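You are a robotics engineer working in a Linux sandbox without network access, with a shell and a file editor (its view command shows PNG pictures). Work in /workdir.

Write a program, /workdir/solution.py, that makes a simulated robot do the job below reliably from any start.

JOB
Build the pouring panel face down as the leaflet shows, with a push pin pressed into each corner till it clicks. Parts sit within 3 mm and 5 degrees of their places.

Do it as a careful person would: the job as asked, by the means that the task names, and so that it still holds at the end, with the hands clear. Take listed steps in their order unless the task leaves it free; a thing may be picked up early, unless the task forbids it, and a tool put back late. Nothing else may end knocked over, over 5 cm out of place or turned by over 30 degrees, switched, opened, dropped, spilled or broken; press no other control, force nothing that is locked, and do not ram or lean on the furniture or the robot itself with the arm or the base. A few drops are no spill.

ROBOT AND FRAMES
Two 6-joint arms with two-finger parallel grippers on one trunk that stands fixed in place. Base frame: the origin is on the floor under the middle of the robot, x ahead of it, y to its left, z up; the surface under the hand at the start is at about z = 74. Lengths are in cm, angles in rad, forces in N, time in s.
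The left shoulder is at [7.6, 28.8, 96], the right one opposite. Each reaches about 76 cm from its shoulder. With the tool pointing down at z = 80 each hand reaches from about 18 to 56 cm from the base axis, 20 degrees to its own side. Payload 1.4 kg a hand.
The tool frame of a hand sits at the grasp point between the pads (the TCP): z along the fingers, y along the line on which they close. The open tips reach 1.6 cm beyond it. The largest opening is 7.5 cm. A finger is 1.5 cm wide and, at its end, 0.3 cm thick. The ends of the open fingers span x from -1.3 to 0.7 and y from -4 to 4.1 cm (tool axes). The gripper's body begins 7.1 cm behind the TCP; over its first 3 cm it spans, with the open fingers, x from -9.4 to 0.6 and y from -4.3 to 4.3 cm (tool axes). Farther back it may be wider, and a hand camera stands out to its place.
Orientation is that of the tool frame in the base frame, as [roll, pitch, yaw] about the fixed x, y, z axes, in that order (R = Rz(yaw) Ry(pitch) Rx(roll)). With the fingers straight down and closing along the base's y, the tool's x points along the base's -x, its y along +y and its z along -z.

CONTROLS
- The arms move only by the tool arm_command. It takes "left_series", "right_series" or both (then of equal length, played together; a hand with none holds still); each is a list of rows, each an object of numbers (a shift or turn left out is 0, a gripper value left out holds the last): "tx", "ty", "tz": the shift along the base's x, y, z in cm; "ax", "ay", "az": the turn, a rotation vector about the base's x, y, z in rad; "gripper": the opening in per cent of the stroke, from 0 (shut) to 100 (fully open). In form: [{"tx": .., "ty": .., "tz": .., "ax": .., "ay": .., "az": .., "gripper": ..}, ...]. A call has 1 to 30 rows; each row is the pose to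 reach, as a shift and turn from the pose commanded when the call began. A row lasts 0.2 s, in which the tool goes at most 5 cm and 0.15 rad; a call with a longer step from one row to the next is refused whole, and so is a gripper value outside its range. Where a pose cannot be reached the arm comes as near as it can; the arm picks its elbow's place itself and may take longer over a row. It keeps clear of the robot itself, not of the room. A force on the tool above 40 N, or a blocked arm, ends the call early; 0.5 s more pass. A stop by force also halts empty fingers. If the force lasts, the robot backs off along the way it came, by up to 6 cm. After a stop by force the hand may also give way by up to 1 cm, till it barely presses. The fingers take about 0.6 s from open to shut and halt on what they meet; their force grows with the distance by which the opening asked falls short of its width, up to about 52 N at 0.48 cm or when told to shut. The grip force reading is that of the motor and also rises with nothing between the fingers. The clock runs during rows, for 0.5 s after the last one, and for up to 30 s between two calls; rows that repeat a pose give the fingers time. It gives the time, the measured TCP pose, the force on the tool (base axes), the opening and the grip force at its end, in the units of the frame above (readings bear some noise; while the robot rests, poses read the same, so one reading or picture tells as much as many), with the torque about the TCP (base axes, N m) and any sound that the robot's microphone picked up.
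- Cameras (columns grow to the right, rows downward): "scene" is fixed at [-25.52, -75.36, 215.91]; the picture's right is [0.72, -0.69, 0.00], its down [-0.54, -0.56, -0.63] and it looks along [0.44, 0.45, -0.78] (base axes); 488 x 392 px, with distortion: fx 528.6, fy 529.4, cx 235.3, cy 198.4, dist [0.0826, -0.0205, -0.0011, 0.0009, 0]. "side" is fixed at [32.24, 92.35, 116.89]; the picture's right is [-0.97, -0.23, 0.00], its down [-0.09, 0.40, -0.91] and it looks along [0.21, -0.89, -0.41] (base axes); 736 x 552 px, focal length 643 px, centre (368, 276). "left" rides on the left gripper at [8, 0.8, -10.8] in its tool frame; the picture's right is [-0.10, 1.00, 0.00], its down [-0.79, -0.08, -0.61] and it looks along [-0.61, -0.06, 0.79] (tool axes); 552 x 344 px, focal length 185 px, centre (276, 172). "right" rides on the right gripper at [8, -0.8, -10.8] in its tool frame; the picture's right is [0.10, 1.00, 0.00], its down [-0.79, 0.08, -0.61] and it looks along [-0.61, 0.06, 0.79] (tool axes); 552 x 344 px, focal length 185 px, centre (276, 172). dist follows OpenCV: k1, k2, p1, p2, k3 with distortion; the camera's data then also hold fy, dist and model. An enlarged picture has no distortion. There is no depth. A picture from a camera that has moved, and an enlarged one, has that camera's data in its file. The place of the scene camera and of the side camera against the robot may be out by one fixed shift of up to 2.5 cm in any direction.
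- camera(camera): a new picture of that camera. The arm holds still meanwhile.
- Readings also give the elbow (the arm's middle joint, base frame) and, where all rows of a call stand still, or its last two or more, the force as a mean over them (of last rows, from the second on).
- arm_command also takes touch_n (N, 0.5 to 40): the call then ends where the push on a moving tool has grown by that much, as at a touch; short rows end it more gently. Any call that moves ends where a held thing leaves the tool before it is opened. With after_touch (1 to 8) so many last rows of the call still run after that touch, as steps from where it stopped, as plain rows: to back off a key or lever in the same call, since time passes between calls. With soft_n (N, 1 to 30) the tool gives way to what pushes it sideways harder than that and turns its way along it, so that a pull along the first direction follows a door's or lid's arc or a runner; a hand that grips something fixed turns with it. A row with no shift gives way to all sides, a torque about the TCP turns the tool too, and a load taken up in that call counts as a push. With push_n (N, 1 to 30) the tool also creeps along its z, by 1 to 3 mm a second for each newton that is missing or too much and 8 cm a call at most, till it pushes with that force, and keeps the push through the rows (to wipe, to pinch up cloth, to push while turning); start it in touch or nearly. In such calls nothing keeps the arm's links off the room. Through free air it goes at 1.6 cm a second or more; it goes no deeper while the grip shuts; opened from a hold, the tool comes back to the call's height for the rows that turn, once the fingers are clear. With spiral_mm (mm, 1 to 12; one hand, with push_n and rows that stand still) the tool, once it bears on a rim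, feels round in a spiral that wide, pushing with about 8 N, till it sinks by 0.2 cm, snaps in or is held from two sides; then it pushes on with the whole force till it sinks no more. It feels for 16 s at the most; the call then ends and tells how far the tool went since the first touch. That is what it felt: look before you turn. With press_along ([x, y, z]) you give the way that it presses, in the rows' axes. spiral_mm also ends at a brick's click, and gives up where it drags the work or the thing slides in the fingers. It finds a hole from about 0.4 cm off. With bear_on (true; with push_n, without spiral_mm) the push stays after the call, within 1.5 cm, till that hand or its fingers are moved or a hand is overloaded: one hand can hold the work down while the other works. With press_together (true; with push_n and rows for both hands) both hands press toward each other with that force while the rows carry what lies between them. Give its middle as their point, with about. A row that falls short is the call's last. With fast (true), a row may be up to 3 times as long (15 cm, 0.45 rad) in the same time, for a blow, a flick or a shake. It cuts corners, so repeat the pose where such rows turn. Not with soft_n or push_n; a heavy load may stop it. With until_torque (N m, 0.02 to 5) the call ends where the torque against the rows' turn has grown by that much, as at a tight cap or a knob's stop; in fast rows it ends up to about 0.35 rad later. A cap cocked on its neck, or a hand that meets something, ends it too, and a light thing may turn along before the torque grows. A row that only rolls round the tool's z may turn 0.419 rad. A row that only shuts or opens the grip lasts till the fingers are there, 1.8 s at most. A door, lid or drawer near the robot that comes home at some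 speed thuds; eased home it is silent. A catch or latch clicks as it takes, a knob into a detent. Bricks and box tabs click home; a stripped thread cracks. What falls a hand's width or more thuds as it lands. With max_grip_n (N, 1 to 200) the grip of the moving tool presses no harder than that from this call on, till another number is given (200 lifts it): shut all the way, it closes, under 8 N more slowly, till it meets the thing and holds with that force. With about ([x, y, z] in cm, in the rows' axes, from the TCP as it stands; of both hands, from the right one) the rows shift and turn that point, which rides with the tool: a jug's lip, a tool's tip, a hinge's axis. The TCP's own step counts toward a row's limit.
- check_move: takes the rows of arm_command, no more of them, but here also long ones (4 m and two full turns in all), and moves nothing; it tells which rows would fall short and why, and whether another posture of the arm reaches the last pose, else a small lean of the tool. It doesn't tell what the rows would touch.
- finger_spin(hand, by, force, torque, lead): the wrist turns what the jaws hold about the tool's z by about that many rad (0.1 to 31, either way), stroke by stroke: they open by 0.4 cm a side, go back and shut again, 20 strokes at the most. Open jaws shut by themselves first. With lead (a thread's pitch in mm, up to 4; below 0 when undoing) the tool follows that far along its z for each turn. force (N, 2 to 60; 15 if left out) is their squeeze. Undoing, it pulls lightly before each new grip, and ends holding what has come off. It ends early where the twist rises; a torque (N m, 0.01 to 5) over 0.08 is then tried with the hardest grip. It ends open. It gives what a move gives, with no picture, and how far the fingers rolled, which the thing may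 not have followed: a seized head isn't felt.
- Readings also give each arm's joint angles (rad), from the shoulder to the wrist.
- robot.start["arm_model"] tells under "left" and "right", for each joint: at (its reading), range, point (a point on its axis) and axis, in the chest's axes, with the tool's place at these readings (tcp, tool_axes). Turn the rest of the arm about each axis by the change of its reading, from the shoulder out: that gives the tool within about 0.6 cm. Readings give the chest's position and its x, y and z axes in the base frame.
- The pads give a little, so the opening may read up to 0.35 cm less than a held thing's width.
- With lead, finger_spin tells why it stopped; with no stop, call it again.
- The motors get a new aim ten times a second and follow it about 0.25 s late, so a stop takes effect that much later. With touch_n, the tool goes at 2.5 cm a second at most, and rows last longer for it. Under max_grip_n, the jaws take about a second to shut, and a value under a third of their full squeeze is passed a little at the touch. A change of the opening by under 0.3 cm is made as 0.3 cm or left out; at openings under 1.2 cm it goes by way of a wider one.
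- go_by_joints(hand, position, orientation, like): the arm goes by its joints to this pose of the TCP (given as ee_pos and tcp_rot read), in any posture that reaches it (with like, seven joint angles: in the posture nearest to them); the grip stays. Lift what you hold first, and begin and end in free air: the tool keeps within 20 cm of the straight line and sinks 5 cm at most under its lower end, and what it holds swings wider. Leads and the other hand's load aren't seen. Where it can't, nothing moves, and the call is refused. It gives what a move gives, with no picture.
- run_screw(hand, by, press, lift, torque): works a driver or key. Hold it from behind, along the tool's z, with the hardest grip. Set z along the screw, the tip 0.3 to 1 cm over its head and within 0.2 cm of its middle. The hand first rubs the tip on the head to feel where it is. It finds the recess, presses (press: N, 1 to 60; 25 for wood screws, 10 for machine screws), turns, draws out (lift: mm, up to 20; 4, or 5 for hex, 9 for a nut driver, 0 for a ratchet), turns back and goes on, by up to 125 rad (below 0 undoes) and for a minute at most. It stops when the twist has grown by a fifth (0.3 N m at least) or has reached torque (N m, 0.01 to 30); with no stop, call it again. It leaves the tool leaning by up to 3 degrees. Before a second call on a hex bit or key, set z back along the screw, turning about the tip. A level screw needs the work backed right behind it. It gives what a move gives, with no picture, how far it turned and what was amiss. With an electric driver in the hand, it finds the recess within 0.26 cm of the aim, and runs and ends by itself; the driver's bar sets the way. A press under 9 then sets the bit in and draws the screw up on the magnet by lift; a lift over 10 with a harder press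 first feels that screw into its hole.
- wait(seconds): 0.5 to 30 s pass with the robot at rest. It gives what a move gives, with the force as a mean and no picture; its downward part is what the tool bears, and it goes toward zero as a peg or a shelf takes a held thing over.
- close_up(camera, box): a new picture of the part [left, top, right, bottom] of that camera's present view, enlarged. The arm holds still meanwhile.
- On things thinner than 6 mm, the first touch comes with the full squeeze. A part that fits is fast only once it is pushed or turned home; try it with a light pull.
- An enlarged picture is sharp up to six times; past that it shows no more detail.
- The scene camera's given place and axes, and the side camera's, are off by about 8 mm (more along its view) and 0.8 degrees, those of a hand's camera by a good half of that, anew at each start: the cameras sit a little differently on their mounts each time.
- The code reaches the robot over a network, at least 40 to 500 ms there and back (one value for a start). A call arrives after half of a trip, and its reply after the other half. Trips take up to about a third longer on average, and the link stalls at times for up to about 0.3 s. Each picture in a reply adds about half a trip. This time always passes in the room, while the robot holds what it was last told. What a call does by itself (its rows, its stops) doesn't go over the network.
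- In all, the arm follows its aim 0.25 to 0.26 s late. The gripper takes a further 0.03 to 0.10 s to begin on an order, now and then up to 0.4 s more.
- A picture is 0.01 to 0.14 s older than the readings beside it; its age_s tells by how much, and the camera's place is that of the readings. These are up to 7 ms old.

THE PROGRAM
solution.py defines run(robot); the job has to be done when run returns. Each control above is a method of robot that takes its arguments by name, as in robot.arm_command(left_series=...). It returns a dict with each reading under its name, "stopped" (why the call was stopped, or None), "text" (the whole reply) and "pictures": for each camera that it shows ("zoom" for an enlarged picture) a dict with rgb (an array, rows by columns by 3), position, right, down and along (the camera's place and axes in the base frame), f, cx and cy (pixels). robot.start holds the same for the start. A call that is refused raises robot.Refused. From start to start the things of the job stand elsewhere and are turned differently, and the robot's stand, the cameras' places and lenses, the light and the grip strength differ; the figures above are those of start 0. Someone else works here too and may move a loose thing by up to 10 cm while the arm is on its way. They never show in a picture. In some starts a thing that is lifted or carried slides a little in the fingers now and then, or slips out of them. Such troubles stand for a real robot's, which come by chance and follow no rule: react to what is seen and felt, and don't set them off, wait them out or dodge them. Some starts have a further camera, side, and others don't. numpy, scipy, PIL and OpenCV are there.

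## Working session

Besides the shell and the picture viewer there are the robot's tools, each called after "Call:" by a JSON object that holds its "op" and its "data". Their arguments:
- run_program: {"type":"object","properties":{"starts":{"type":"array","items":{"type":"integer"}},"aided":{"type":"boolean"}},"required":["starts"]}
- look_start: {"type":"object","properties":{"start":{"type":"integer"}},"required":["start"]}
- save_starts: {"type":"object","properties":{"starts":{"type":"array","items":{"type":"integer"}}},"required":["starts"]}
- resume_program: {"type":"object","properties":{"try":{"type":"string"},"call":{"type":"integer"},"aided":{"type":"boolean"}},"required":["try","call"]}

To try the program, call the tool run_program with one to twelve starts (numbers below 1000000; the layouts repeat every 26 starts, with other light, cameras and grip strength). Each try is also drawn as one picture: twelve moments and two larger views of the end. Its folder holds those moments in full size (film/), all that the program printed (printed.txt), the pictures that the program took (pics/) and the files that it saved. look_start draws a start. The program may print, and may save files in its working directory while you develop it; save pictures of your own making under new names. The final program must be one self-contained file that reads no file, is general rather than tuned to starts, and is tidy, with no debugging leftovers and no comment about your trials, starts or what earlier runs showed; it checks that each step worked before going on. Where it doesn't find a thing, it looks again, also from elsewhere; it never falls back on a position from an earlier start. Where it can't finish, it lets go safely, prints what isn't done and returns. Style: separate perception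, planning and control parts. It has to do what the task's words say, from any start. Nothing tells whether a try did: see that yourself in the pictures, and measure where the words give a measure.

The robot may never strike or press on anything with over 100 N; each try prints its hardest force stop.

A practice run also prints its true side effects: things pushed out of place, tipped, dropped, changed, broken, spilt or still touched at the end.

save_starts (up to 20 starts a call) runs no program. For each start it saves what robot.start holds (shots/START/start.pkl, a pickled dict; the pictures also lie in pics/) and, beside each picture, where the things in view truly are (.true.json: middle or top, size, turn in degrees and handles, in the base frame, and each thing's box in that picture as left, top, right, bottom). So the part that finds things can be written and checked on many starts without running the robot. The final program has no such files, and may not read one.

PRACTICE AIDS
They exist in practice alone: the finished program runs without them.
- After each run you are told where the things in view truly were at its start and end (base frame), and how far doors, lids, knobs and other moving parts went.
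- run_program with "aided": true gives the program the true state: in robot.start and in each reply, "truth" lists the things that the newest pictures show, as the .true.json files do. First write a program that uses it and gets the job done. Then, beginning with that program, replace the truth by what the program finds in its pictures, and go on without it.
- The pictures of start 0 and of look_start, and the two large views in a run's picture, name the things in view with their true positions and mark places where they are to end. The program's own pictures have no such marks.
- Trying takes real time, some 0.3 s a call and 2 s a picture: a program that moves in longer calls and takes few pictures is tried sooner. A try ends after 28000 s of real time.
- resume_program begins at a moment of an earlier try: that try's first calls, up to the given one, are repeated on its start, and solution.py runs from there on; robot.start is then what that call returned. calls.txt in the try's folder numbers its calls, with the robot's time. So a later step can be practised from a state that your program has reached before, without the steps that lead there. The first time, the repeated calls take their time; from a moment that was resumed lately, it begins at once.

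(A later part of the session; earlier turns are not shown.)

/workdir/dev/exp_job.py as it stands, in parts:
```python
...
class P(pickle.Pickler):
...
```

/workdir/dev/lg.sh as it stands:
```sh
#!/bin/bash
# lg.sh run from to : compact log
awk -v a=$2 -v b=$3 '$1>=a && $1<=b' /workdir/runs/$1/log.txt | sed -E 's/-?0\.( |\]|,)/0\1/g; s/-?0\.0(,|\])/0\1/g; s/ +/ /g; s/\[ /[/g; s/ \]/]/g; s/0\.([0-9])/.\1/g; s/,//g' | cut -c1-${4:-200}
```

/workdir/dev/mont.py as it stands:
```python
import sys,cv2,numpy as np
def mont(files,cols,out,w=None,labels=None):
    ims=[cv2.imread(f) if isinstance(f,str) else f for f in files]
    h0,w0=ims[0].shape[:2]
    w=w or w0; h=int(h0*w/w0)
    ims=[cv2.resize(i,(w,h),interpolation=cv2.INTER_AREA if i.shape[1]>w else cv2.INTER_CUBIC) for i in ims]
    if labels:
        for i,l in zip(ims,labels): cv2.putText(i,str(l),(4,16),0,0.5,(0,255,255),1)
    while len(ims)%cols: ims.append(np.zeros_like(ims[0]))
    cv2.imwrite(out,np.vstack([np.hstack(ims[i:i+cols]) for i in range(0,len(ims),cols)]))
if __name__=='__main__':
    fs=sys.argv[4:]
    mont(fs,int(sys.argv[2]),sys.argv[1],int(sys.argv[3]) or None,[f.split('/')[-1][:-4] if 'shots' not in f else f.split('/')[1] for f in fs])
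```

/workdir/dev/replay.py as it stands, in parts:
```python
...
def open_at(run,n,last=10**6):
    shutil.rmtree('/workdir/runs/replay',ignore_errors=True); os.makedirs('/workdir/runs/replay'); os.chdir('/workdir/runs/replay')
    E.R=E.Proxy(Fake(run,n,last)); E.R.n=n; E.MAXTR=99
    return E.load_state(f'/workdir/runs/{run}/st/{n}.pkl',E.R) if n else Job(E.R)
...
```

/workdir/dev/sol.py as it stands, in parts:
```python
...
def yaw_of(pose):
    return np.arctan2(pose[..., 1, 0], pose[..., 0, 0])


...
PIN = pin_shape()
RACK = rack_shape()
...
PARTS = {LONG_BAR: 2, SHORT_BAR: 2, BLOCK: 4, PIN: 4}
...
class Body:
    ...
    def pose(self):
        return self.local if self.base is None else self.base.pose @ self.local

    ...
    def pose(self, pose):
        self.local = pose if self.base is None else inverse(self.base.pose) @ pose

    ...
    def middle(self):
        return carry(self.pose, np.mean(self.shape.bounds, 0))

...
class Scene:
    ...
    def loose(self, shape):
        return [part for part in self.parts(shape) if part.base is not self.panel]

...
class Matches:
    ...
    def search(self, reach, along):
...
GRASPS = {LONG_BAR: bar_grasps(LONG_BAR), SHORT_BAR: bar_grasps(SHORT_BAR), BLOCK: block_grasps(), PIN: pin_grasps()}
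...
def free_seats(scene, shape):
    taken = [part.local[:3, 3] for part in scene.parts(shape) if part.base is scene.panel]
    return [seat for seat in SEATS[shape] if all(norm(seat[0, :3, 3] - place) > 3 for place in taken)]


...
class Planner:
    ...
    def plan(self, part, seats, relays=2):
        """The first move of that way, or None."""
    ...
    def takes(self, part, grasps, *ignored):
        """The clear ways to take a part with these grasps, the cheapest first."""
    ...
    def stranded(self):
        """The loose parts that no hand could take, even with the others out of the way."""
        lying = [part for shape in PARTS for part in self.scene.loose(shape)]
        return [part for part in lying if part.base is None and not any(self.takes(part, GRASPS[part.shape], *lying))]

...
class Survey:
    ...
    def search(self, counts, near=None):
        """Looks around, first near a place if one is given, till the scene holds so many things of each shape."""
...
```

```bash
cd /workdir; dev/lg.sh 037_start1 60 145 200; cat dev/replay.py dev/big.py dev/vv.py dev/xp.py; cat dev/plansim2.py; sed -n 1,25p dev/plansim.py
```

```text
 61 look 0 left [41. 6. 102.] 0 0 0 4 1
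 69 look 1 left [35. 22. 96.] 2 1 3 4 1
 75 look 2 left [37. -11. 94.] 2 1 3 4 1
 81 look 3 right [53. -29. 94.] 2 2 3 4 1
 85 look 4 right [51. -14. 95.] 2 2 4 4 1
 85 pick rake right for [array([65. -34. 75.])]
 87 confirm .74 moved [-.01 .08 -.14 .01 0 0]
 89 confirm .80 moved [-.05 -.05 .01 -.01 0 0]
 105 grip 2.32 miss [-.14 0 -.2]
 107 load .66/.66/.71 all .66 gap 2.32 slip [-.18 .02 -.06 0 0 0] 
 107 fetch push pin [65.3 -34. 75.2] by [1.9 5.7 0] bar z [.41 .39 .82]
 109 load .75/.76 all .75 gap 2.32 slip [-.05 -.04 .01 0 0 0] 
 142 look 0 right [41. -30 98.] 2 2 4 4 1
 142 mount long bar right cost .1 from [42. -26. 91.] to [55. 3. 75.] relay False q [.32 1.12 1.03 .66 .87 -1.11] pull 0
 145 load .66/.81 all .75 gap 2.32 slip [-.56 -.06 -.29 0 -.05 0] panel [.01 .07 -.05]
"""replay.py run checkpoint last_call : re-runs the job offline on recorded replies (output in runs/replay)"""
import sys,os,shutil; sys.path.insert(0,'/workdir/dev')
import exp_job as E
from xp import *
def replies(run):
    R={}; f=open(f'/workdir/runs/{run}/replies.pkl','rb')
    while True:
        try: n,k,o=pickle.load(f); R[n]=(k,o)
        except EOFError: return R
@functools.lru_cache(None)
def files(run):
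    import glob
    F=sorted((f for f in glob.glob(f'/workdir/runs/{run}/pics/*.png') if not os.path.basename(f).startswith('000')),key=lambda f:int(os.path.basename(f).split('_')[0]))
    L=[n for n,(k,o) in replies(run).items() if o['pictures']]; return dict(zip(L[::-1],F[::-1]))
def rgb(run,n,name): return cv2.imread(files(run)[n])[...,::-1].copy()
class Fake:
    Refused=Exception
    def __init__(s,run,n,last):
        s.run,s.n,s.last,s.R=run,n,last,replies(run); p=f'/workdir/runs/{run}/start.pkl'; s.start=pickle.load(open(p,'rb')) if os.path.exists(p) else None
    def __getattr__(s,k):
        def f(**a):
            s.n+=1
            if s.n>s.last or s.n not in s.R or s.R[s.n][0]!=k: print('replay ends at',s.n,k); raise KeyboardInterrupt
            o=s.R[s.n][1]; return {**o,'pictures':{n:{**p,'rgb':rgb(s.run,s.n,n)} for n,p in o['pictures'].items()}}
        return f
def open_at(run,n,last=10**6):
    shutil.rmtree('/workdir/runs/replay',ignore_errors=True); os.makedirs('/workdir/runs/replay'); os.chdir('/workdir/runs/replay')
    E.R=E.Proxy(Fake(run,n,last)); E.R.n=n; E.MAXTR=99
    return E.load_state(f'/workdir/runs/{run}/st/{n}.pkl',E.R) if n else Job(E.R)
if __name__=='__main__':
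    n=int(sys.argv[2]); job=open_at(sys.argv[1],n,int(sys.argv[3]))
    try:
        if not n: job.survey.begin()
        job.build()
    except KeyboardInterrupt: pass
    print(open('log.txt').read())
"""big.py run checkpoint call[,call..] scale [l t r b]: replays and draws those calls' fits large"""
import sys; sys.path.insert(0,'/workdir/dev')
import replay,exp_job as E
from xp import *
calls=[int(c) for c in sys.argv[3].split(',')]; sc=float(sys.argv[4]); box=[int(int(v)*sc) for v in sys.argv[5:9]]; out=[]
def pic(view,fitted,things,label):
    if E.R.n in calls:
        im=viz.draw(view,fitted,things,sc); m=cv2.resize(view.cover(view.camera.bodies()),im.shape[1::-1],interpolation=0)
        im[cv2.morphologyEx(m,cv2.MORPH_GRADIENT,np.ones((2,2)))>0]=(0,0,255)
        if box: im=im[box[1]:box[3],box[0]:box[2]].copy()
        cv2.putText(im,f'{E.R.n} {label}',(4,16),0,.5,(0,255,255),1); out.append(im)
E.pic=pic; job=replay.open_at(sys.argv[1],int(sys.argv[2]),max(calls))
try: job.build()
except KeyboardInterrupt: pass
cv2.imwrite('/workdir/tmp/p.png',np.hstack(out))
"""montage of logged views: vv.py run from to [cols]"""
import sys,glob,cv2,os
sys.path.insert(0,'/workdir/dev'); from mont import mont
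r,a,b=sys.argv[1],int(sys.argv[2]),int(sys.argv[3]); cols=int(sys.argv[4]) if len(sys.argv)>4 else 3
fs=[f for f in sorted(glob.glob(f'/workdir/runs/{r}/v/*.jpg')) if a<=int(os.path.basename(f)[:4])<=b]
mont([cv2.imread(f) for f in fs[:24]],cols,'/workdir/tmp/p.png',min(552,1400//cols)); print(len(fs))
"""helpers for experiments"""
import sys; sys.path.insert(0,'/workdir/dev')
from sol import *
import sol,pickle,viz,time
from mont import mont
np.set_printoptions(suppress=True,linewidth=200,precision=2)
IMS=[]
def show(view,fitted,scene,label=''):
    im=viz.draw(view,fitted,scene); im=cv2.resize(im,(552,344)); cv2.putText(im,str(label),(4,16),0,.5,(0,255,255),1); IMS.append(im)
def save(name="m.png",cols=3): IMS and mont(list(IMS),cols,name,1400//cols)
def hands(robot,start):
    A=pickle.load(open('/workdir/tmp/arms.pkl','rb')); H={}
    base=pickle.load(open(f'/workdir/shots/{start}/start.pkl','rb')); now=robot.start; robot.start=base
    for n in ('left','right'):
        H[n]=h=Hand(robot,n); h.arm.errors=A[start,n].errors; h.note(now); h.aim=h.goal=h.q
    return H
def park(h): h.follow([h.arm.solve(tool_pose([22,-52*h.arm.side,100],-.9*h.arm.side))])
def go(h,M,**k): h.follow([h.arm.motors_for(M)],**k)
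def side(robot,pt,w=4,cam='side',label=''):
    p=robot.start['pictures'][cam] if cam in robot.start.get('pictures',{}) else robot.camera(camera=cam)['pictures'][cam]
    v=View(p,Camera(picture_pose(p))); u,d=v.project(np.array(pt,float)); s=max(w*v.focal/d,v.size[0]/24)
    b=np.r_[np.clip(u-[s,s*.623],0,v.size-1),np.clip(u+[s,s*.623],0,v.size-1)]
    z=robot.close_up(camera=cam,box=[int(x) for x in b])['pictures']['zoom']; im=cv2.resize(z['rgb'][...,::-1].copy(),(552,344)); cv2.putText(im,str(label),(4,16),0,.5,(0,255,255),1); IMS.append(im)
def rep(h,tag=''):
    r=h.reply; extra=[l for l in r['text'].split('\n') if not l.startswith(('left_','right_','clock','chest')) and 'allow a turn' not in l]
    print(tag,'pos',h.pose[:3,3],'gap',h.gap,'grip',r[h.name+'_finger_force'],'F',r[h.name+'_force'],'lag',(h.aim-h.q)*1000,extra)
KP=np.array([80,80,75,10,10,10.])
def jac(h): return step_between(h.arm.frames(h.q)[-1],h.arm.frames(h.q+1e-4*np.eye(6))[-1])/1e-4
def lag_for(h,F,at=None):
    r=(np.zeros(3) if at is None else h.pose[:3,:3]@at)/100; F=np.array(F,float)
    return jac(h)@np.r_[F/100,np.cross(r,F)]/KP
def sync(h,M):
    q=h.arm.motors_for(M); P=h.arm.frames(q)[-1]
    h.note(h.robot.go_by_joints(hand=h.name,position=list(map(float,P[:3,3])),orientation=list(map(float,Rotation.from_matrix(P[:3,:3]).as_euler('xyz'))),like=list(map(float,np.insert(q,2,0))))); h.aim=h.goal=q
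def ok(h,M):
    assert np.isfinite(strain(h.arm,M)),h.arm.motors_for(M); return M
def inhand(h,pin,scene,cov,label,draw=True):
    v=h.look(pin.corners(),margin=1.5); f=Fit([v],[pin],scene,{pin:cov},reach=30,guesses=100)
    if draw: show(v,[pin],scene,label)
    g=inverse(h.pose)@pin.pose; print(label,'support',np.array(f.support()),'head in tool',carry(g,[0,0,2.85]),'angle',round(np.degrees(np.arctan2(g[0,2],-g[2,2])),1),'root',pin.pose[:3,3],'axis',pin.pose[:3,2]); return g
from plansim import *
for s in map(int,sys.argv[1:]):
    sc=scene_of(s,np.random.default_rng(s)); H=[Hand(F,n) for n in('right','left')]; P=Planner(sc,H); t0=time.time()
    far=lambda p:min(norm((p.middle-h.arm.root)[:2]) for h in H)
    S=P.stranded(); out=f'{s} pull {P.panel_pull()[0]} t{time.time()-t0:.0f} '+str([(p.shape.name[:4],round(far(p))) for p in S])
    for shape in BARS:
      for rep in range(2):
        S=P.stranded(); m=S and P.take_rake(sc.loose(shape),S)
        if not m: break
        out+=f' | {shape.name[:1]}{m.hand.name[0]} t{time.time()-t0:.0f}'
        for it in range(5):
            st=next((st for p in P.stranded() if p is not m.part for st in [P.stroke(m.hand,m.part,m.grasp.pose,p)] if st),None)
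            if not st: break
            st.part.pose=shifted(st.part.pose,st.shift); out+=f' {st.part.shape.name[:1]}{st.shift[:2].round().astype(int)}>{far(st.part):.0f}'
    print(out,'LEFT',[(p.shape.name[:4],round(far(p))) for p in P.stranded()],round(time.time()-t0),flush=True)
"""planner dry run on the true layouts"""
from xp import *
import layouts
class F: start=pickle.load(open('/workdir/shots/0/start.pkl','rb'))
def scene_of(s,rng):
    sc=Scene(); T=layouts.things(s); P=[t for t in T if t['name']=='birch panel']; px,py=P[0]['centre'][:2] if P else (52,7)
    sc.panel=Body(PANEL,flat_pose(px,py,PANEL_Z)); sc.things+=[sc.panel,Body(MAT_SHAPE,flat_pose(px,py,74)),Body(LEAFLET,flat_pose(px+25.5,py+3,74)),Body(RACK,flat_pose(px+14.5,py-31,74,np.pi/2))]
    for t in T:
        x,y,_=t['centre']; a=t['yaw']*DEG; S={'long bar':LONG_BAR,'short bar':SHORT_BAR,'corner block':BLOCK,'blue push pin':PIN}.get(t['name'])
        if S: sc.things.append(Body(S,level_pose(S,x,y,74,rng.uniform(0,7) if S is PIN else a+np.pi*(S is BLOCK))))
    rack=sc.things[3]
    if min(rack.clearance(carry(b.pose,b.shape.skin),1) for b in sc.things[4:])<0: sc.things.remove(rack)
    sc.extent=np.vstack([b.corners()[:,:2] for b in sc.things]); return sc
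if __name__=='__main__':
  for s in map(int,sys.argv[1:]):
    sc=scene_of(s,np.random.default_rng(s)); H=[Hand(F,n) for n in('right','left')]; P=Planner(sc,H); out=''; t0=time.time()
    for shape in PARTS:
        out+=' | '
        for it in range(14):
            seats=free_seats(sc,shape)
            if not seats: break
            m=P.next_move(sc.loose(shape),seats)
            if m is None:
                if shape is LONG_BAR and sc.panel.pose[0,3]>50 and len(seats)==1: sc.panel.pose=shifted(sc.panel.pose,[-3.5,0,0]); out+='PULL '; continue
                p=max(sc.loose(shape),key=lambda p:p.middle[0]); a=min(H,key=lambda h:norm(p.middle-h.arm.root)); d=(a.arm.root-p.middle)*[1,1,0]; out+=f'DRAG{norm(d):.0f} '; p.pose=shifted(p.pose,6*unit(d)); continue
```

View /workdir/runs/037_start1/film.png

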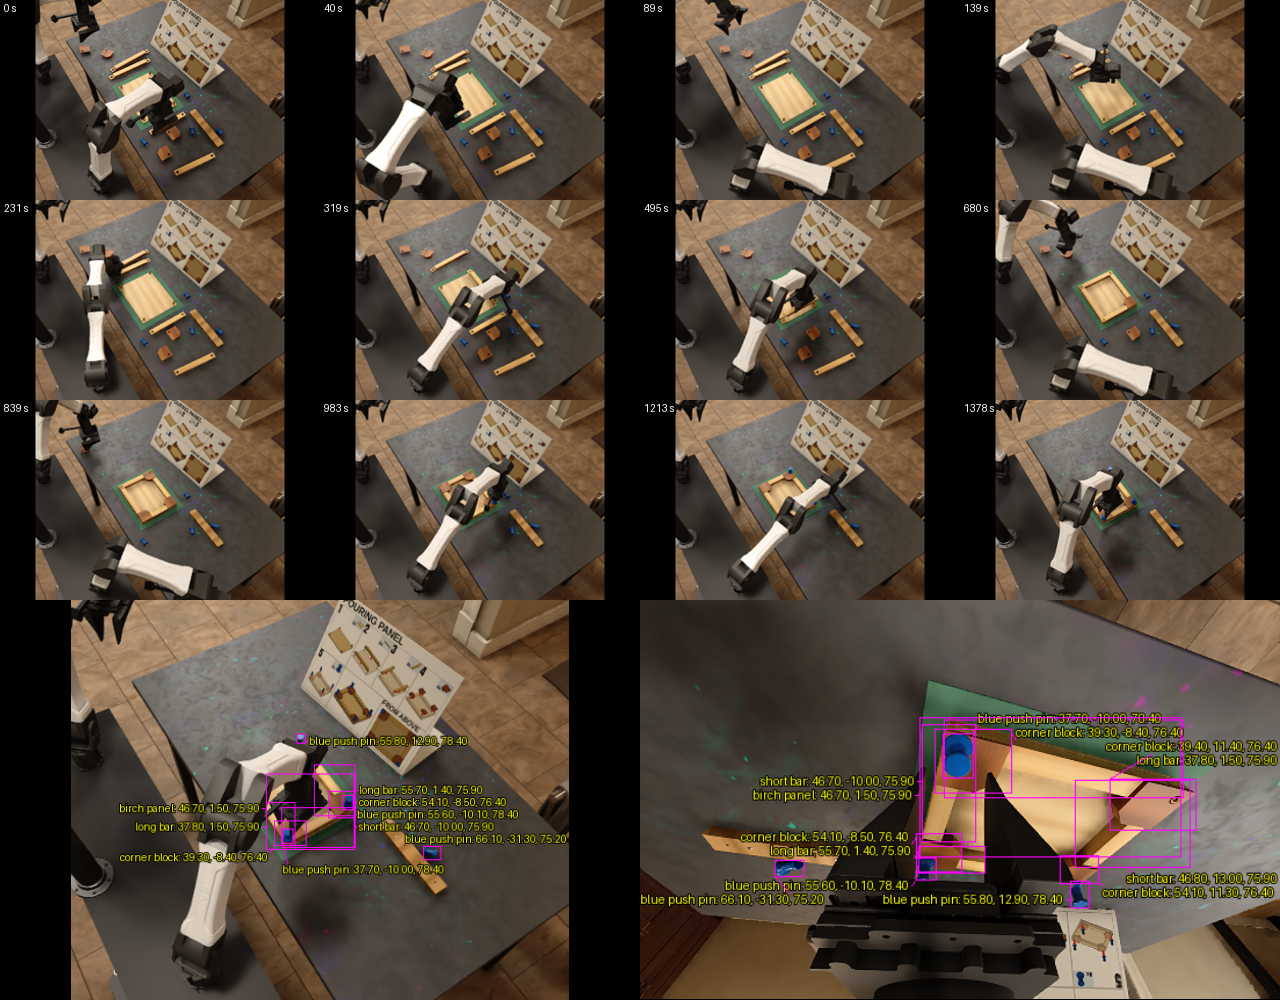

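```bash
cd /workdir; export OMP_NUM_THREADS=1 OPENBLAS_NUM_THREADS=1; cat > tmp/a.py <<'E'
import sys; sys.path.insert(0,'/workdir/dev')
import replay
from xp import *
for n in (107,230,836):
    job=replay.open_at('037_start1',n); sc,P=job.scene,job.planner
    print(n,[(t.shape.name[:4],t.middle.round(1),round(np.degrees(yaw_of(t.pose)))) for t in sc.things if t.shape in (RACK,)], [(p.middle.round(1),p.pose[:3,2].round(2)) for p in sc.loose(PIN)])
    print('stranded',[p.middle.round() for p in P.stranded()])
    p=max(sc.loose(PIN),key=lambda p:-p.middle[1]); L=[q for s in PARTS for q in sc.loose(s)]
    for m in list(P.takes(p,GRASPS[PIN],*L))[:4]: print('  ',round(m.cost,2),m.hand.name,m.take[:3,3],m.take[:3,2],m.take[:3,1])
    t0=time.time(); print(P.plan(p,free_seats(sc,PIN)) is not None,time.time()-t0)
E
python3 tmp/a.py
```

```text
107 [('rack', array([ 60.8, -28.1,  74.9]), -89)] [(array([ 54.3, -25.8,  75.2]), array([-0.5 , -0.86, -0.09])), (array([63.7, -8.6, 75.2]), array([ 0.03,  1.  , -0.07])), (array([ 65.3, -34. ,  75.2]), array([-0.09,  0.99, -0.08])), (array([ 31.2, -19.4,  75.2]), array([-0.17,  0.98, -0.08]))]
stranded [array([ 65., -34.,  75.])]
False 0.9685273170471191
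230 [('rack', array([ 60.8, -28.1,  74.9]), -89)] [(array([ 54.3, -25.8,  75.2]), array([-0.5 , -0.86, -0.09])), (array([63.7, -8.6, 75.2]), array([ 0.03,  1.  , -0.07])), (array([ 31.2, -19.4,  75.2]), array([-0.17,  0.98, -0.08])), (array([ 65.5, -30.4,  75.1]), array([-0.55,  0.83, -0.07]))]
stranded [array([ 65., -30.,  75.])]
False 1.1379389762878418
836 [('rack', array([ 60.8, -28.1,  74.9]), -89)] [(array([ 65.5, -30.4,  75.1]), array([-0.55,  0.83, -0.07]))]
stranded [array([ 65., -30.,  75.])]
False 0.8823230266571045
```

```bash
cd /workdir; dev/lg.sh 037_start4 235 345 170 | grep -v 'down\|plunged'; python3 dev/vv.py 037_start4 241 322 4
```

```text
 239 grip 2.31 miss [.15 .02 .06]
 241 load .37/.37/.31 all .37 gap 2.25 slip [.24 -.12 .05 0 0 -.01] 
 241 mount short bar left cost 1.0 from [40 -9. 79.] to [42. 23. 75.] relay False q [.19 .34 2.4 -.02 1.6 .22] pull .0
 244 load .34/.59 all .31 gap 2.27 slip [1.04 .01 1.54 0 .24 0] panel [-.08 -.31 .4]
 248 load .58/.59 all .37 gap 2.25 slip [-.01 0 .02 0 0 0] panel [.11 -.19 -.1]
 261 entry [[.03 -.01 1.78] [.03 -.05 1.84]] joint 1 way [-.52 .12 -1.]
 271 load .44/.59 all .39 gap 2.25 slip [-.26 -.02 -.02 0 -.05 -.01] panel [-.74 -.15 -.04]
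 271 seen [[1.16 -.04 .87] [1.13 .02 1.81]]
 278 load .57/.55 all .35 gap 2.25 slip [0 .01 .01 0 0 0] panel [-.29 .1 .35]
 288 entry [[.04 .01 1.84] [.04 -.01 1.84]] joint 1 way [-.53 .13 -1.]
 299 load .46/.50 all .34 gap 2.25 slip [-.2 0 .42 0 0 0] panel [.64 -.22 -.32]
 299 seen [[-.09 .36 .39] [-.09 .19 .57]]
 304 load .52/.58 all .35 gap 2.25 slip [-.21 -.01 .43 0 0 0] panel [-.37 -.07 .31]
 307 entry [[-.08 .12 1.73] [-.08 .12 1.66]] joint 1 way [-.52 .14 -1.]
 317 load .47/.52 all .36 gap 2.25 slip [-.25 -.01 .43 0 0 0] panel [.14 .02 -.23]
 317 seen [[.08 -.06 .24] [.08 .03 .63]]
 322 inspect .34 all .24 off [[.18 .01 0] [.18 0 0]] tilt [0 0]
 322 inspect .37 all .25 off [[.24 0 .31] [.24 0 .17]] tilt [.01 -.01]
 322 TROUBLE a short bar is not where it was
 328 look 0 left [34. 26. 101.] 2 1 4 4 1
 334 look 1 left [44. 13. 99.] 2 1 4 4 1
 338 look 2 left [36. 21. 97.] 2 1 4 4 1
10
```

View /workdir/tmp/p.png

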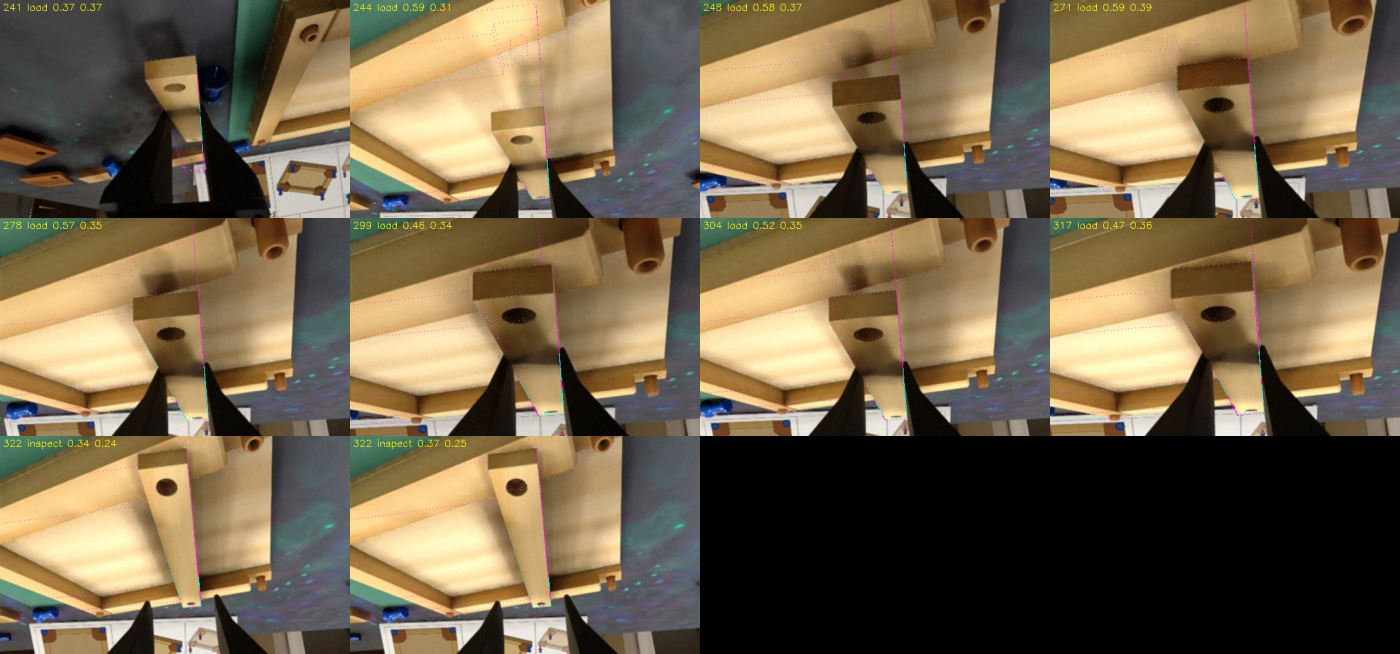

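```bash
cd /workdir; dev/lg.sh 037_start4 85 235 170 | grep -v 'down\|plunged'; ls runs/037_start4 runs/037_start4/film; grep -n -i 'moved\|someone\|disturb' runs/037_start4/*.txt | grep -v confirm | head
```

```text
 85 grip 2.34 miss [.04 .04 -.01]
 87 load .83/.83/.86 all .83 gap 2.34 slip [.01 -.03 .07 0 0 -.01] 
 87 mount long bar left cost .1 from [40 33. 80] to [51. 12. 75.] relay False q [.31 .99 1.2 .93 1.43 -1.22] pull 0
 90 load .76/.76 all .72 gap 2.34 slip [-.01 -.02 .08 0 0 0] panel [-.06 -.14 -.01]
 95 load .72/.72 all .68 gap 2.34 slip [0 0 .04 0 0 0] panel [.04 .04 .03]
 109 entry [[-.19 .22 2.81] [-.08 .22 2.68]] joint 1 way [-.38 .12 -1.]
 124 load .69/.71 all .73 gap 2.34 slip [.01 -.02 .06 0 0 0] panel [-.02 -.01 -.04]
 124 seen [[0 .04 0] [0 .04 -.07]]
 129 inspect .88 all .81 off [[-.03 .03 0] [.02 .03 0]] tilt [0 0]
 129 pick long bar left cost 1.9 from [48. 40 75.] to [33. 12. 75.] relay False q [.49 .46 2.18 .46 1.43 -1.02] pull .0
 131 confirm .94 moved [.03 0 .2 0 0 0]
 133 confirm .92 moved [-.02 -.01 -.02 0 0 0]
 148 grip 2.34 miss [-.04 .04 -.13]
 150 load .89/.89/.91 all .89 gap 2.34 slip [0 -.05 .04 0 0 -.01] 
 150 mount long bar left cost 1.9 from [48. 40 80] to [33. 12. 75.] relay False q [.49 .47 2.18 .46 1.43 -1.03] pull .0
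 153 load .83/.83 all .73 gap 2.34 slip [0 .02 .06 0 0 0] panel [.02 -.02 .04]
 158 load .79/.79 all .75 gap 2.34 slip [0 0 .07 0 0 0] panel [0 .03 -.05]
 161 entry [[-.06 .03 2.67] [-.13 .03 2.67]] joint 1 way [-.54 .29 -1.]
 173 load .80/.80 all .79 gap 2.34 slip [0 .03 .07 0 0 -.01] panel [.02 -.01 0]
 173 seen [[-.05 .02 .02] [.02 .02 .06]]
 178 inspect .86 all .75 off [[-.06 .01 0] [.07 .01 0]] tilt [0 0]
 178 pick short bar right cost 1.0 from [41. -15. 75.] to [42. 0 75.] relay False q [.7 .96 1.25 .87 1.61 .68] pull .0
 181 confirm .97 moved [-.01 -.04 .08 -.01 0 0]
 183 confirm .95 moved [0 .02 .04 0 0 0]
 197 grip 2.32 miss [-.01 .01 -.11]
 199 load .87/.87/.90 all .87 gap 2.32 slip [.03 -.02 .04 0 0 -.01] 
 199 mount short bar right cost 1.0 from [41. -15. 80] to [42. 0 75.] relay False q [.69 .96 1.25 .87 1.6 .69] pull .0
 202 load .85/.85 all .81 gap 2.32 slip [0 .01 -.01 0 0 0] panel [.06 .11 -.01]
 206 load .87/.88 all .84 gap 2.32 slip [0 0 .02 0 0 0] panel [-.03 .02 -.02]
 209 entry [[-.05 -.03 1.66] [-.05 -.08 1.68]] joint 1 way [-.31 -.26 -1.]
 219 load .87/.90 all .90 gap 2.32 slip [0 0 .03 0 0 0] panel [-.09 0 0]
 219 seen [[-.06 .01 -.01] [-.06 .02 -.07]]
 224 inspect .93 all .86 off [[-.06 .02 0] [-.06 .01 0]] tilt [0 0]
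 224 pick short bar left cost 1.9 from [40 -9. 75.] to [42. 23. 75.] relay False q [.2 .35 2.41 -.04 1.61 .24] pull .0
 227 confirm .93 moved [0 .04 .04 0 0 0]
 229 confirm .90 moved [.07 .05 .02 0 0 0]
runs/037_start4:
calls.txt
film
film.png
log.txt
pics
printed.txt
replies.pkl
solution.py
st
start.pkl
v

runs/037_start4/film:
00_0s.png
01_48s.png
02_101s.png
03_151s.png
04_215s.png
05_296s.png
06_458s.png
07_637s.png
08_791s.png
09_928s.png
10_1148s.png
11_1323s.png
```

```bash
cd /workdir; for s in 0 9 12 17 19; do echo "== $s"; grep -E 'rake|fetch|TROUBLE| ! ' runs/037_start$s/log.txt | grep -v snap | sed -E 's/array//g; s/ +/ /g' | cut -c1-190; done; dev/lg.sh 037_start0 798 918 150
```

```text
== 0
 80 pick rake right for [([ 80., -26., 75.])]
 98 fetch push pin [ 79.7 -25.6 75.2] by [-8. -8.9 0. ] bar z [-0.37 -0.53 0.76]
 155 fetch push pin [ 77.5 -33.4 75.2] by [-9.7 -7.1 0. ] bar z [-0.47 -0.44 0.76]
 915 TROUBLE a pin does not click
 918 TROUBLE the right arm does not get where it should
 991 TROUBLE a pin does not click
1087 TROUBLE a pin does not click
== 9
 86 pick rake right for [([ 78., -21., 75.])]
 110 fetch push pin [ 77.7 -21.4 75.2] by [-8.2 3.7 0. ] bar z [-0.52 0.41 0.75]
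 644 TROUBLE the corner block does not go on its dowel
1035 TROUBLE the push pin is not to be seen in the fingers
== 12
 79 pick rake left for [([66., -9., 75.]), ([ 78., -18., 75.])]
 95 fetch push pin [65.8 -9.1 75.2] by [ 0.6 -6. 0. ] bar z [0.21 0.53 0.82]
 168 pick rake left for [([ 78., -18., 75.]), ([ 66., -13., 75.])]
 186 fetch push pin [ 65.5 -13.3 75.3] by [ 0.6 -6. 0. ] bar z [0.21 0.53 0.82]
 254 pick rake right for [([ 78., -18., 75.]), ([ 65., -17., 75.])]
 276 fetch push pin [ 77.8 -17.9 75.2] by [-7.3 5.3 0. ] bar z [-0.47 0.44 0.76]
 436 TROUBLE a corner block is not where it was
 817 TROUBLE the fingers have not got the push pin
 820 TROUBLE a push pin is not where it was
 823 TROUBLE there is no way for a push pin
== 17
 158 ! None | stopped in row 7 (left hand): the held thing left the tool; the commanded pose is now the measured one
 158 TROUBLE the left arm was stopped: stopped in row 7 (left hand): the held thing left the tool; the commanded pose is now the measured one
 231 pick rake right for [([ 77., -43., 75.]), ([ 80., -31., 75.])]
 249 fetch corner block [ 76.6 -43.5 75. ] by [-1.9 5.7 0. ] bar z [-0.12 0.64 0.76]
 318 pick rake right for [([ 80., -31., 75.])]
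 333 fetch push pin [ 79.8 -30.7 75.3] by [-2. -2.2 0. ] bar z [-0.31 -0.58 0.75]
 363 TROUBLE the right arm was stopped: out of reach
 424 TROUBLE a corner block is not where it was
 849 ! thud | None
 852 TROUBLE a push pin is not where it was
== 19
 83 pick rake left for [([75., 3., 75.]), ([ 78., -10., 75.])]
 100 fetch corner block [75.1 2.8 75. ] by [-2.8 8.6 0. ] bar z [-0.05 0.66 0.75]
 192 pick rake left for [([ 78., -10., 75.])]
 209 fetch push pin [ 77.8 -10.5 75.1] by [-0.6 -6. 0. ] bar z [0.23 0.62 0.75]
 254 pick rake left for [([ 79., -15., 75.])]
 272 fetch push pin [ 78.5 -14.8 75.2] by [-2.4 -1.8 0. ] bar z [-0.47 -0.44 0.76]
 298 TROUBLE the left arm was stopped: out of reach
 339 ! None | stopped in row 2 (left hand): the force on the tool passed its limit at 40 N (the readings are from after the stop); the commanded pose is now the measured one
 339 TROUBLE the left arm was stopped: stopped in row 2 (left hand): the force on the tool passed its limit at 40 N (the readings are from after the stop); the commanded pose is now the meas
 341 TROUBLE there is no way for a long bar
 341 TROUBLE there is no way for a long bar
 798 load .77/.77/.79 all .77 gap 1.85 slip [.03 .18 .07 -.01 -.02 .03] 
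 798 mount push pin right cost .1 from [48. -14. 79.] to [56. -5. 77.] relay False q [.56 .74 1.87 -.51 1.87 .17] pull .0
 801 load .69/.72 all .79 gap 1.85 slip [-.03 0 .06 .01 0 -.01] panel [-.39 -.07 -.18]
 804 load .61/.48 all .80 gap 1.85 slip [0 0 .01 0 .01 0] panel [-.19 -.07 .07]
 810 entry [[-.09 -.09 1.33]] joint 1 way [-.28 -.17 -1.]
 815 plunged [[-.07 .04 .93]]
 817 down [[-.04 .03 .86]]
 818 load .53/.55 all .79 gap 1.85 slip [-.04 -.01 .07 .01 -.01 -.01] panel [.02 .05 -.02]
 818 seen [[.07 .02 .92]]
 823 inspect .81 all .78 off [[.03 .03 .93]] tilt [-.02 0]
 823 press
 823 right q [.47 1.13 .78 .84 1.56 .1] lean 20
 828 inspect .82 all .82 off [[-.02 0 1.03]] tilt [-.01 .01]
 856 grip 1.79 [.03 -.02 .95]
 857 push 4 [-.04 -.09 .78] [4.4 2.6 5.3]
 858 push 8 [-.12 -.13 .41] [-2.5 -1.6 5.8]
 861 grip 1.87 [.12 .02 1.05]
 862 push 4 [.11 .01 .92] [4.8 2.2 5.5]
 863 push 8 [0 -.05 .75] [-1.8 -1.1 8.1]
 864 push 12 [-.04 -.1 .56] [3.0 1.5 12.3]
 865 push 17 [-.2 -.17 .32] [2.4 1.9 15.9]
 880 grip 1.77 [.18 -.04 .54]
 881 push 4 [.16 -.2 .4] [5.5 3.4 3.5]
 882 push 8 [.11 -.23 .26] [2.9 2.4 8.1]
 883 push 12 [-.01 -.29 .09] [-.1 .7 1.8]
 884 push 17 [-.15 -.38 -.05] [-1.9 -.8 14.5]
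 892 grip 1.79 [.11 .04 .62]
 893 push 4 [-.13 -.04 .55] [2.2 1.3 4.6]
 894 push 8 [-.19 -.11 .4] [-5.6 -1.4 6.5]
 895 push 12 [-.27 -.17 .28] [-1.6 .1 1.5]
 896 push 17 [-.4 -.24 .09] [1.0 .4 15.3]
 906 grip 1.77 [.02 -.14 .55]
 907 push 4 [.02 -.03 .48] [5.9 3.6 4.4]
 908 push 8 [-.04 -.09 .29] [-2.4 -.8 6.3]
 909 push 12 [-.1 -.1 .16] [2.0 2.2 12.2]
 910 push 17 [-.27 -.2 0] [-2.4 -1.7 15.2]
 915 inspect .81 all .80 off [[-.02 -.03 .52]] tilt [-.03 .03]
 915 TROUBLE a pin does not click
 915 press
 915 right q [.51 1.14 .75 .98 1.89 .98] lean 25
 918 TROUBLE the right arm does not get where it should
 918 press
 918 right q [.44 1.13 .77 .91 1.32 -.59] lean 20
```

```bash
cd /workdir; dev/lg.sh 037_start17 795 852 150; dev/lg.sh 037_start17 105 181 150;  dev/lg.sh 037_start17 333 424 150; echo; dev/lg.sh 037_start19 254 341 170; python3 dev/vv.py 037_start17 821 852 4
```

```text
 796 grip 1.84 [.29 -.01 .67]
 797 push 5 [.06 0 .54] [-2.4 .6 6.9]
 798 push 9 [0 0 .45] [-1.9 .2 12.2]
 799 push 14 [-.06 .02 .32] [1.3 0 15.7]
 800 ! snap | None
 800 push 18 [-.21 .07 -.19] [-.4 .6 19.0]
 805 inspect .66 all .80 off [[-.04 -.03 .09]] tilt [.03 .02]
 805 pick push pin left cost 1.8 from [37. -23. 75.] to [59. -10 77.] relay False q [.52 1.13 1.16 -.19 .95 -.33] pull .0
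 807 confirm .95 moved [-.12 -.17 -.23 -.01 .03 -.04]
 809 confirm .99 moved [.06 .06 -.09 0 0 .01]
 819 grip 1.84 miss [.07 -.07 .22]
 821 load .84/.84/.85 all .84 gap 1.84 slip [-.06 -.09 .08 .02 .02 -.03] 
 821 mount push pin left cost 1.9 from [37. -23. 79.] to [42. 13. 77.] relay False q [.86 .65 1.97 .53 2.75 1.54] pull .0
 825 load .47/.62 all .78 gap 1.84 slip [-.77 -.1 1.75 0 0 0] panel [.03 .04 .03]
 828 load .58/.58 all .73 gap 1.84 slip [-.01 .02 .03 0 0 .01] panel [.03 .19 -.1]
 830 entry [[-.06 -.02 1.48]] joint 1 way [-.34 .44 -1.]
 832 plunged [[-.12 .05 .93]]
 833 down [[.1 -.27 .6]]
 834 load .54/.55 all .66 gap 1.84 slip [-.02 .01 .04 0 0 .02] panel [.05 0 .05]
 834 seen [[.05 -.28 .58]]
 838 load .57/.56 all .74 gap 1.84 slip [-.02 .02 .04 0 0 .02] panel [-.03 -.02 -.01]
 841 entry [[.05 0 1.51]] joint 1 way [-.34 .44 -1.]
 845 plunged [[-.2 .36 .77]]
 846 down [[.13 -.07 .69]]
 847 load .54/.54 all .67 gap 1.84 slip [-.02 .02 .04 0 0 .02] panel [.03 -.02 -.02]
 847 seen [[.09 -.05 .71]]
 849 ! thud | None
 852 inspect .00 all .63 off [[.01 -.01 .87]] tilt [.01 -.01]
 852 inspect .02 all .62 off [[0 -.24 .92]] tilt [.09 .04]
 852 TROUBLE a push pin is not where it was
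 105 load .87/.87/.92 all .87 gap 2.35 slip [-.02 0 .07 0 0 0] 
 105 mount long bar left cost 1.9 from [60 29. 79.] to [44. 2. 75.] relay False q [.61 .89 1.4 .81 1.52 -.95] pull -3
 108 load .76/.77 all .64 gap 2.35 slip [-.01 -.03 .15 0 0 0] panel [.05 -.07 .08]
 112 load .78/.78 all .71 gap 2.35 slip [-.02 -.03 .15 0 0 0] panel [-.06 .01 -.08]
 115 entry [[0 .01 2.7] [.03 .01 2.68]] joint 1 way [-.34 .24 -1.]
 117 plunged [[-.01 -.03 2.27] [-.03 -.03 2.14]]
 125 down [[-.03 -.01 -.06] [-.02 -.01 -.13]]
 127 load .73/.78 all .73 gap 2.35 slip [-.01 -.03 .12 0 0 0] panel [.01 .06 -.01]
 127 seen [[0 -.03 -.02] [-.07 -.03 -.08]]
 142 inspect .83 all .74 off [[-.05 .06 0] [-.04 .06 0]] tilt [0 0]
 142 pick long bar left cost 1.4 from [48. 21. 75.] to [59. 1. 75.] relay False q [.26 1.29 .69 .92 .83 -1.21] pull .0
 144 confirm .64 moved [-.17 .03 -.01 0 0 0]
 146 confirm .86 moved [.13 -.06 .03 0 0 0]
 157 grip 2.31 miss [-.01 .07 -.04]
 158 ! None | stopped in row 7 (left hand): the held thing left the tool; the commanded pose is now the measured one
 158 TROUBLE the left arm was stopped: stopped in row 7 (left hand): the held thing left the tool; the commanded pose is now the measured one
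 166 look 0 left [42. 23. 101.] 2 2 4 4 1
 166 pick long bar left cost 3.8 from [47. 21. 75.] to [59. 1. 75.] relay False q [.26 1.29 .69 .92 .83 -1.21] pull .0
 168 confirm .88 moved [-.03 -.02 .08 0 .01 0]
 170 confirm .86 moved [.04 -.08 -.06 0 0 0]
 179 grip 2.31 miss [.08 .01 .02]
 181 load .62/.62/.76 all .76 gap 2.31 slip [-.45 -.08 -.29 0 -.03 .02] 
 181 mount long bar left cost .5 from [47. 21. 80] to [59. 1. 75.] relay False q [.27 1.31 .65 .95 .86 -1.19] pull .0
 333 load .86/.86/.88 all .86 gap 2.31 slip [0 .02 -.05 0 0 0] 
 333 fetch push pin [79.8 -3.7 75.3] by [-2. -2.2 0] bar z [-.31 -.58 .75]
 335 load .78/.76 all .78 gap 2.31 slip [-.07 .03 .09 0 0 0] 
 362 look 0 right [59. -24. 94.] 2 2 4 4 1
 362 mount short bar right cost 1.0 from [58. -23. 89.] to [50 13. 75.] relay False q [.91 1.23 .78 .77 2.02 .85] pull .0
 363 TROUBLE the right arm was stopped: out of reach
 364 mount short bar right cost 3.0 from [56. 0 90] to [50 13. 75.] relay False q [.91 1.23 .78 .77 2.02 .85] pull .0
 367 load .82/.82 all .83 gap 2.31 slip [-.03 -.01 .03 0 0 0] panel [-.06 .04 .02]
 372 load .80/.83 all .81 gap 2.31 slip [-.01 .01 .03 0 0 0] panel [-.07 .04 0]
 386 entry [[-.11 -.07 1.61] [-.11 -.06 1.61]] joint 1 way [-.2 -.26 -1.]
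 391 plunged [[-.13 -.02 1.63] [-.13 .04 1.54]]
 398 load .82/.84 all .80 gap 2.31 slip [-.04 .01 .07 0 0 0] panel [.14 -.03 -.01]
 404 entry [[.01 -.08 1.63] [.01 -.08 1.65]] joint 1 way [-.2 -.26 -1.]
 407 plunged [[.07 -.09 1.03] [.07 -.1 .96]]
 412 down [[.04 -.06 -.02] [.04 -.04 .04]]
 414 load .89/.91 all .85 gap 2.31 slip [-.08 .01 .13 0 0 .01] panel [.01 -.03 -.03]
 414 seen [[.11 .02 -.05] [.11 -.06 .05]]
 419 inspect .95 all .89 off [[0 .01 0] [0 .03 0]] tilt [0 0]
 419 pick corner block left cost .4 from [57. 37. 75.] to [58. 11. 75.] relay False q [.36 1.17 .78 .96 1.68 .35] pull .0
 422 confirm 1.11 moved [-.03 -.04 0 0 0 0]
 424 confirm .00 moved [-.1 .06 -.01 0 0 0]
 424 TROUBLE a corner block is not where it was

 254 pick rake left for [array([79. -15. 75.])]
 256 confirm .87 moved [.29 -.2 .01 0 0 -.02]
 258 confirm .83 moved [.01 -.03 -.03 0 0 0]
 270 grip 2.32 miss [.17 .1 .06]
 272 load .68/.68/.70 all .68 gap 2.32 slip [-.06 .03 .09 0 0 -.01] 
 272 fetch push pin [78.5 -14.8 75.2] by [-2.4 -1.8 0] bar z [-.47 -.44 .76]
 275 load .69/.74 all .69 gap 2.32 slip [-.24 0 -.17 0 0 0] 
 298 TROUBLE the left arm was stopped: out of reach
 299 lay long bar left cost 3.7 from [62. 1. 89.] to [48. 44. 74.] relay True q [-.72 .75 1.81 .52 .78 -1.56] pull .0
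 301 load .64/.65 all .64 gap 2.32 slip [0 .06 -.05 -.01 0 0] 
 309 pick long bar left cost 1.0 from [48. 44. 75.] to [62. 17. 75.] relay False q [.14 1.37 .6 1.07 1.13 1.72] pull .0
 311 confirm .97 moved [-.1 -.21 .06 0 0 -.01]
 313 confirm .95 moved [.01 -.02 -.04 0 0 0]
 324 grip 2.36 miss [.03 0 -.09]
 326 load .98/.98/.97 all .98 gap 2.36 slip [-.01 0 -.01 0 0 0] 
 326 mount long bar left cost .6 from [47. 44. 80] to [62. 17. 75.] relay False q [.13 1.37 .59 1.07 1.12 1.72] pull .0
 329 load .81/.71 all .85 gap 2.36 slip [-.01 .04 .01 0 0 0] panel [.78 .01 .18]
 335 load .79/.79 all .84 gap 2.36 slip [0 -.02 .04 0 0 0] panel [.36 -.01 -.1]
 339 ! None | stopped in row 2 (left hand): the force on the tool passed its limit at 40 N (the readings are from after the stop); the commanded pose is now the measured 
 339 TROUBLE the left arm was stopped: stopped in row 2 (left hand): the force on the tool passed its limit at 40 N (the readings are from after the stop); the commanded 
 341 TROUBLE there is no way for a long bar
 341 TROUBLE there is no way for a long bar
8
```

View /workdir/tmp/p.png

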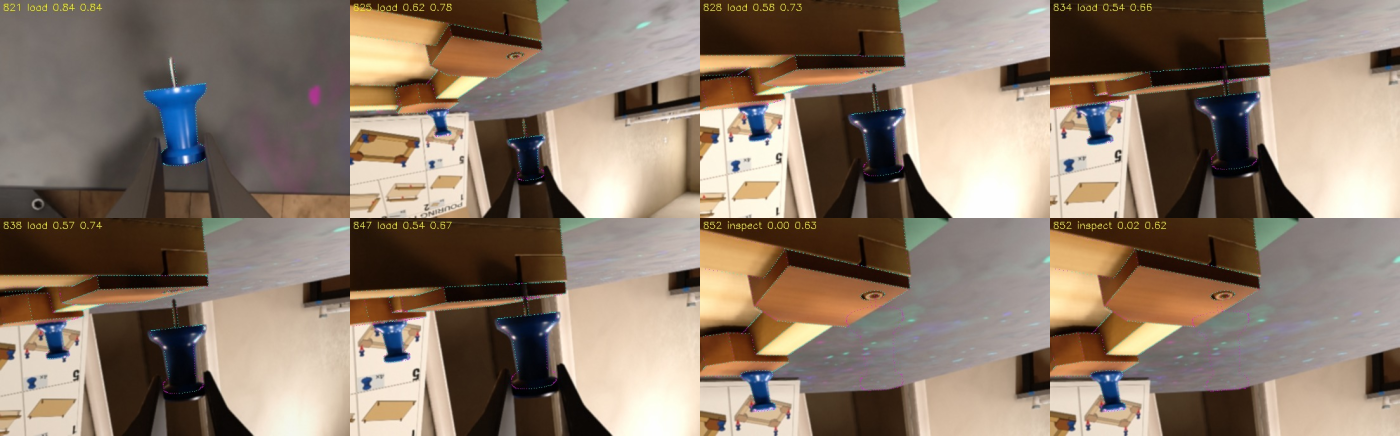

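```bash
cd /workdir; cat > tmp/slips.py <<'E'
import glob,re,sys
for f in sorted(glob.glob('/workdir/runs/0[3-9]*/log.txt')):
    last=''
    for l in open(f):
        w=l.split()
        if len(w)<3: continue
        if w[1] in('pick','mount','lay','fetch'): last=' '.join(w[1:5])
        if 'left the tool' in l and w[1]=='!': print(f.split('/')[-2],w[0],last,'LEFT TOOL')
        if w[1]=='load' and '/' in w[2]:
            s=[float(v) for v in w[2].split('/')]
            if s[-1]-max(s[:-1])>0.1: print(f.split('/')[-2],w[0],last,w[2],re.sub(r'\s+',' ',re.search(r'slip (\[.*?\])',l).group(1)))
E
python3 tmp/slips.py
```

```text
031_start18 159 pick long bar left 0.71/0.82 [-0.02 -0.02 -0.35 -0.02 -0.01 -0. ]
031_start18 186 mount long bar left 0.63/0.81 [-0.16 -0.05 -0.42 0.02 -0.1 0. ]
031_start4 91 pick long bar left LEFT TOOL
031_start4 175 mount long bar left 0.68/0.83 [ 0.06 0.04 0.77 0. 0.1 -0.01]
031_start4 292 mount short bar left 0.56/0.73 [-0.02 0. 0. -0. 0. 0. ]
031_start4 307 mount short bar left 0.48/0.67 [-0.31 0.08 -0.09 -0. -0.04 -0.01]
031_start4 358 mount short bar left 0.46/0.79 [ 0.27 -0.07 -0.02 -0. 0.01 0.01]
031_start4 524 mount corner block right 0.81/0.96 [ 0.01 -0.01 0.01 0. 0.02 -0. ]
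031_start4 628 mount corner block right 0.62/0.93 [ 0.04 -0.01 -0.05 0.01 0.04 -0. ]
031_start7 299 mount short bar right 0.70/0.86 [ 0.06 0.01 0.29 -0.01 0.05 0.01]
031_start7 313 mount short bar right 0.57/0.83 [ 0.11 -0.02 0.16 0.01 0.08 0. ]
031_start7 316 mount short bar right 0.74/0.87 [ 0.04 -0.02 0.04 0.01 0.02 0. ]
031_start7 511 mount corner block right 0.72/0.88 [-0.02 0. -0.02 -0. -0.02 -0. ]
031_start8 421 pick corner block left 0.63/0.97 [-0.35 -0.05 0.13 0.03 0.04 -0.03]
031_start8 865 mount push pin right 0.49/0.66 [-0.69 -0.03 1.59 0.02 -0.03 -0.02]
037_start0 512 pick corner block right 0.54/0.54/0.86 [ 0.01 0.06 -0.02 0.01 0.03 0. ]
037_start1 145 mount long bar right 0.66/0.81 [-0.56 -0.06 -0.29 0. -0.05 -0. ]
037_start1 332 mount short bar right 0.66/0.86 [ 0.09 0.02 0.14 -0.01 0.04 -0. ]
037_start1 504 mount corner block right 0.81/0.94 [ 0.03 -0.01 -0.02 0.01 0.02 -0. ]
037_start12 574 mount corner block right 0.66/0.93 [ 0.05 -0.01 -0.04 0.01 0.02 -0. ]
037_start17 158 pick long bar left LEFT TOOL
037_start17 181 pick long bar left 0.62/0.62/0.76 [-0.45 -0.08 -0.29 0. -0.03 0.02]
037_start17 190 mount long bar left 0.63/0.83 [-0.24 0.08 -0.17 -0. -0.03 -0.01]
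037_start17 825 mount push pin left 0.47/0.62 [-0.77 -0.1 1.75 0. -0. 0. ]
037_start19 246 lay long bar left 0.62/0.73 [-0.29 0.22 -0.31 -0.02 -0.04 -0.01]
037_start4 244 mount short bar left 0.34/0.59 [ 1.04 0.01 1.54 0. 0.24 -0. ]
037_start4 271 mount short bar left 0.44/0.59 [-0.26 -0.02 -0.02 0. -0.05 -0.01]
037_start9 611 mount corner block left 0.73/0.95 [ 0.06 -0. -0.05 0. 0.03 -0. ]
```

```bash
cd /workdir; export OMP_NUM_THREADS=1 OPENBLAS_NUM_THREADS=1; dev/lg.sh 031_start8 855 900 140; python3 dev/big.py 037_start17 821 825,828 3.6 200 150 390 330
```

```text
 859 plunged [[.1 .24 5.3]]
 865 load .49/.66 all .72 gap 1.85 slip [-.69 -.03 1.59 .02 -.03 -.02] panel [-.03 -.18 .03]
 888 entry [[3.13 6.49 12.74]] joint 1 way [-.23 -.49 -1.]
replay ends at 829 arm_command
```

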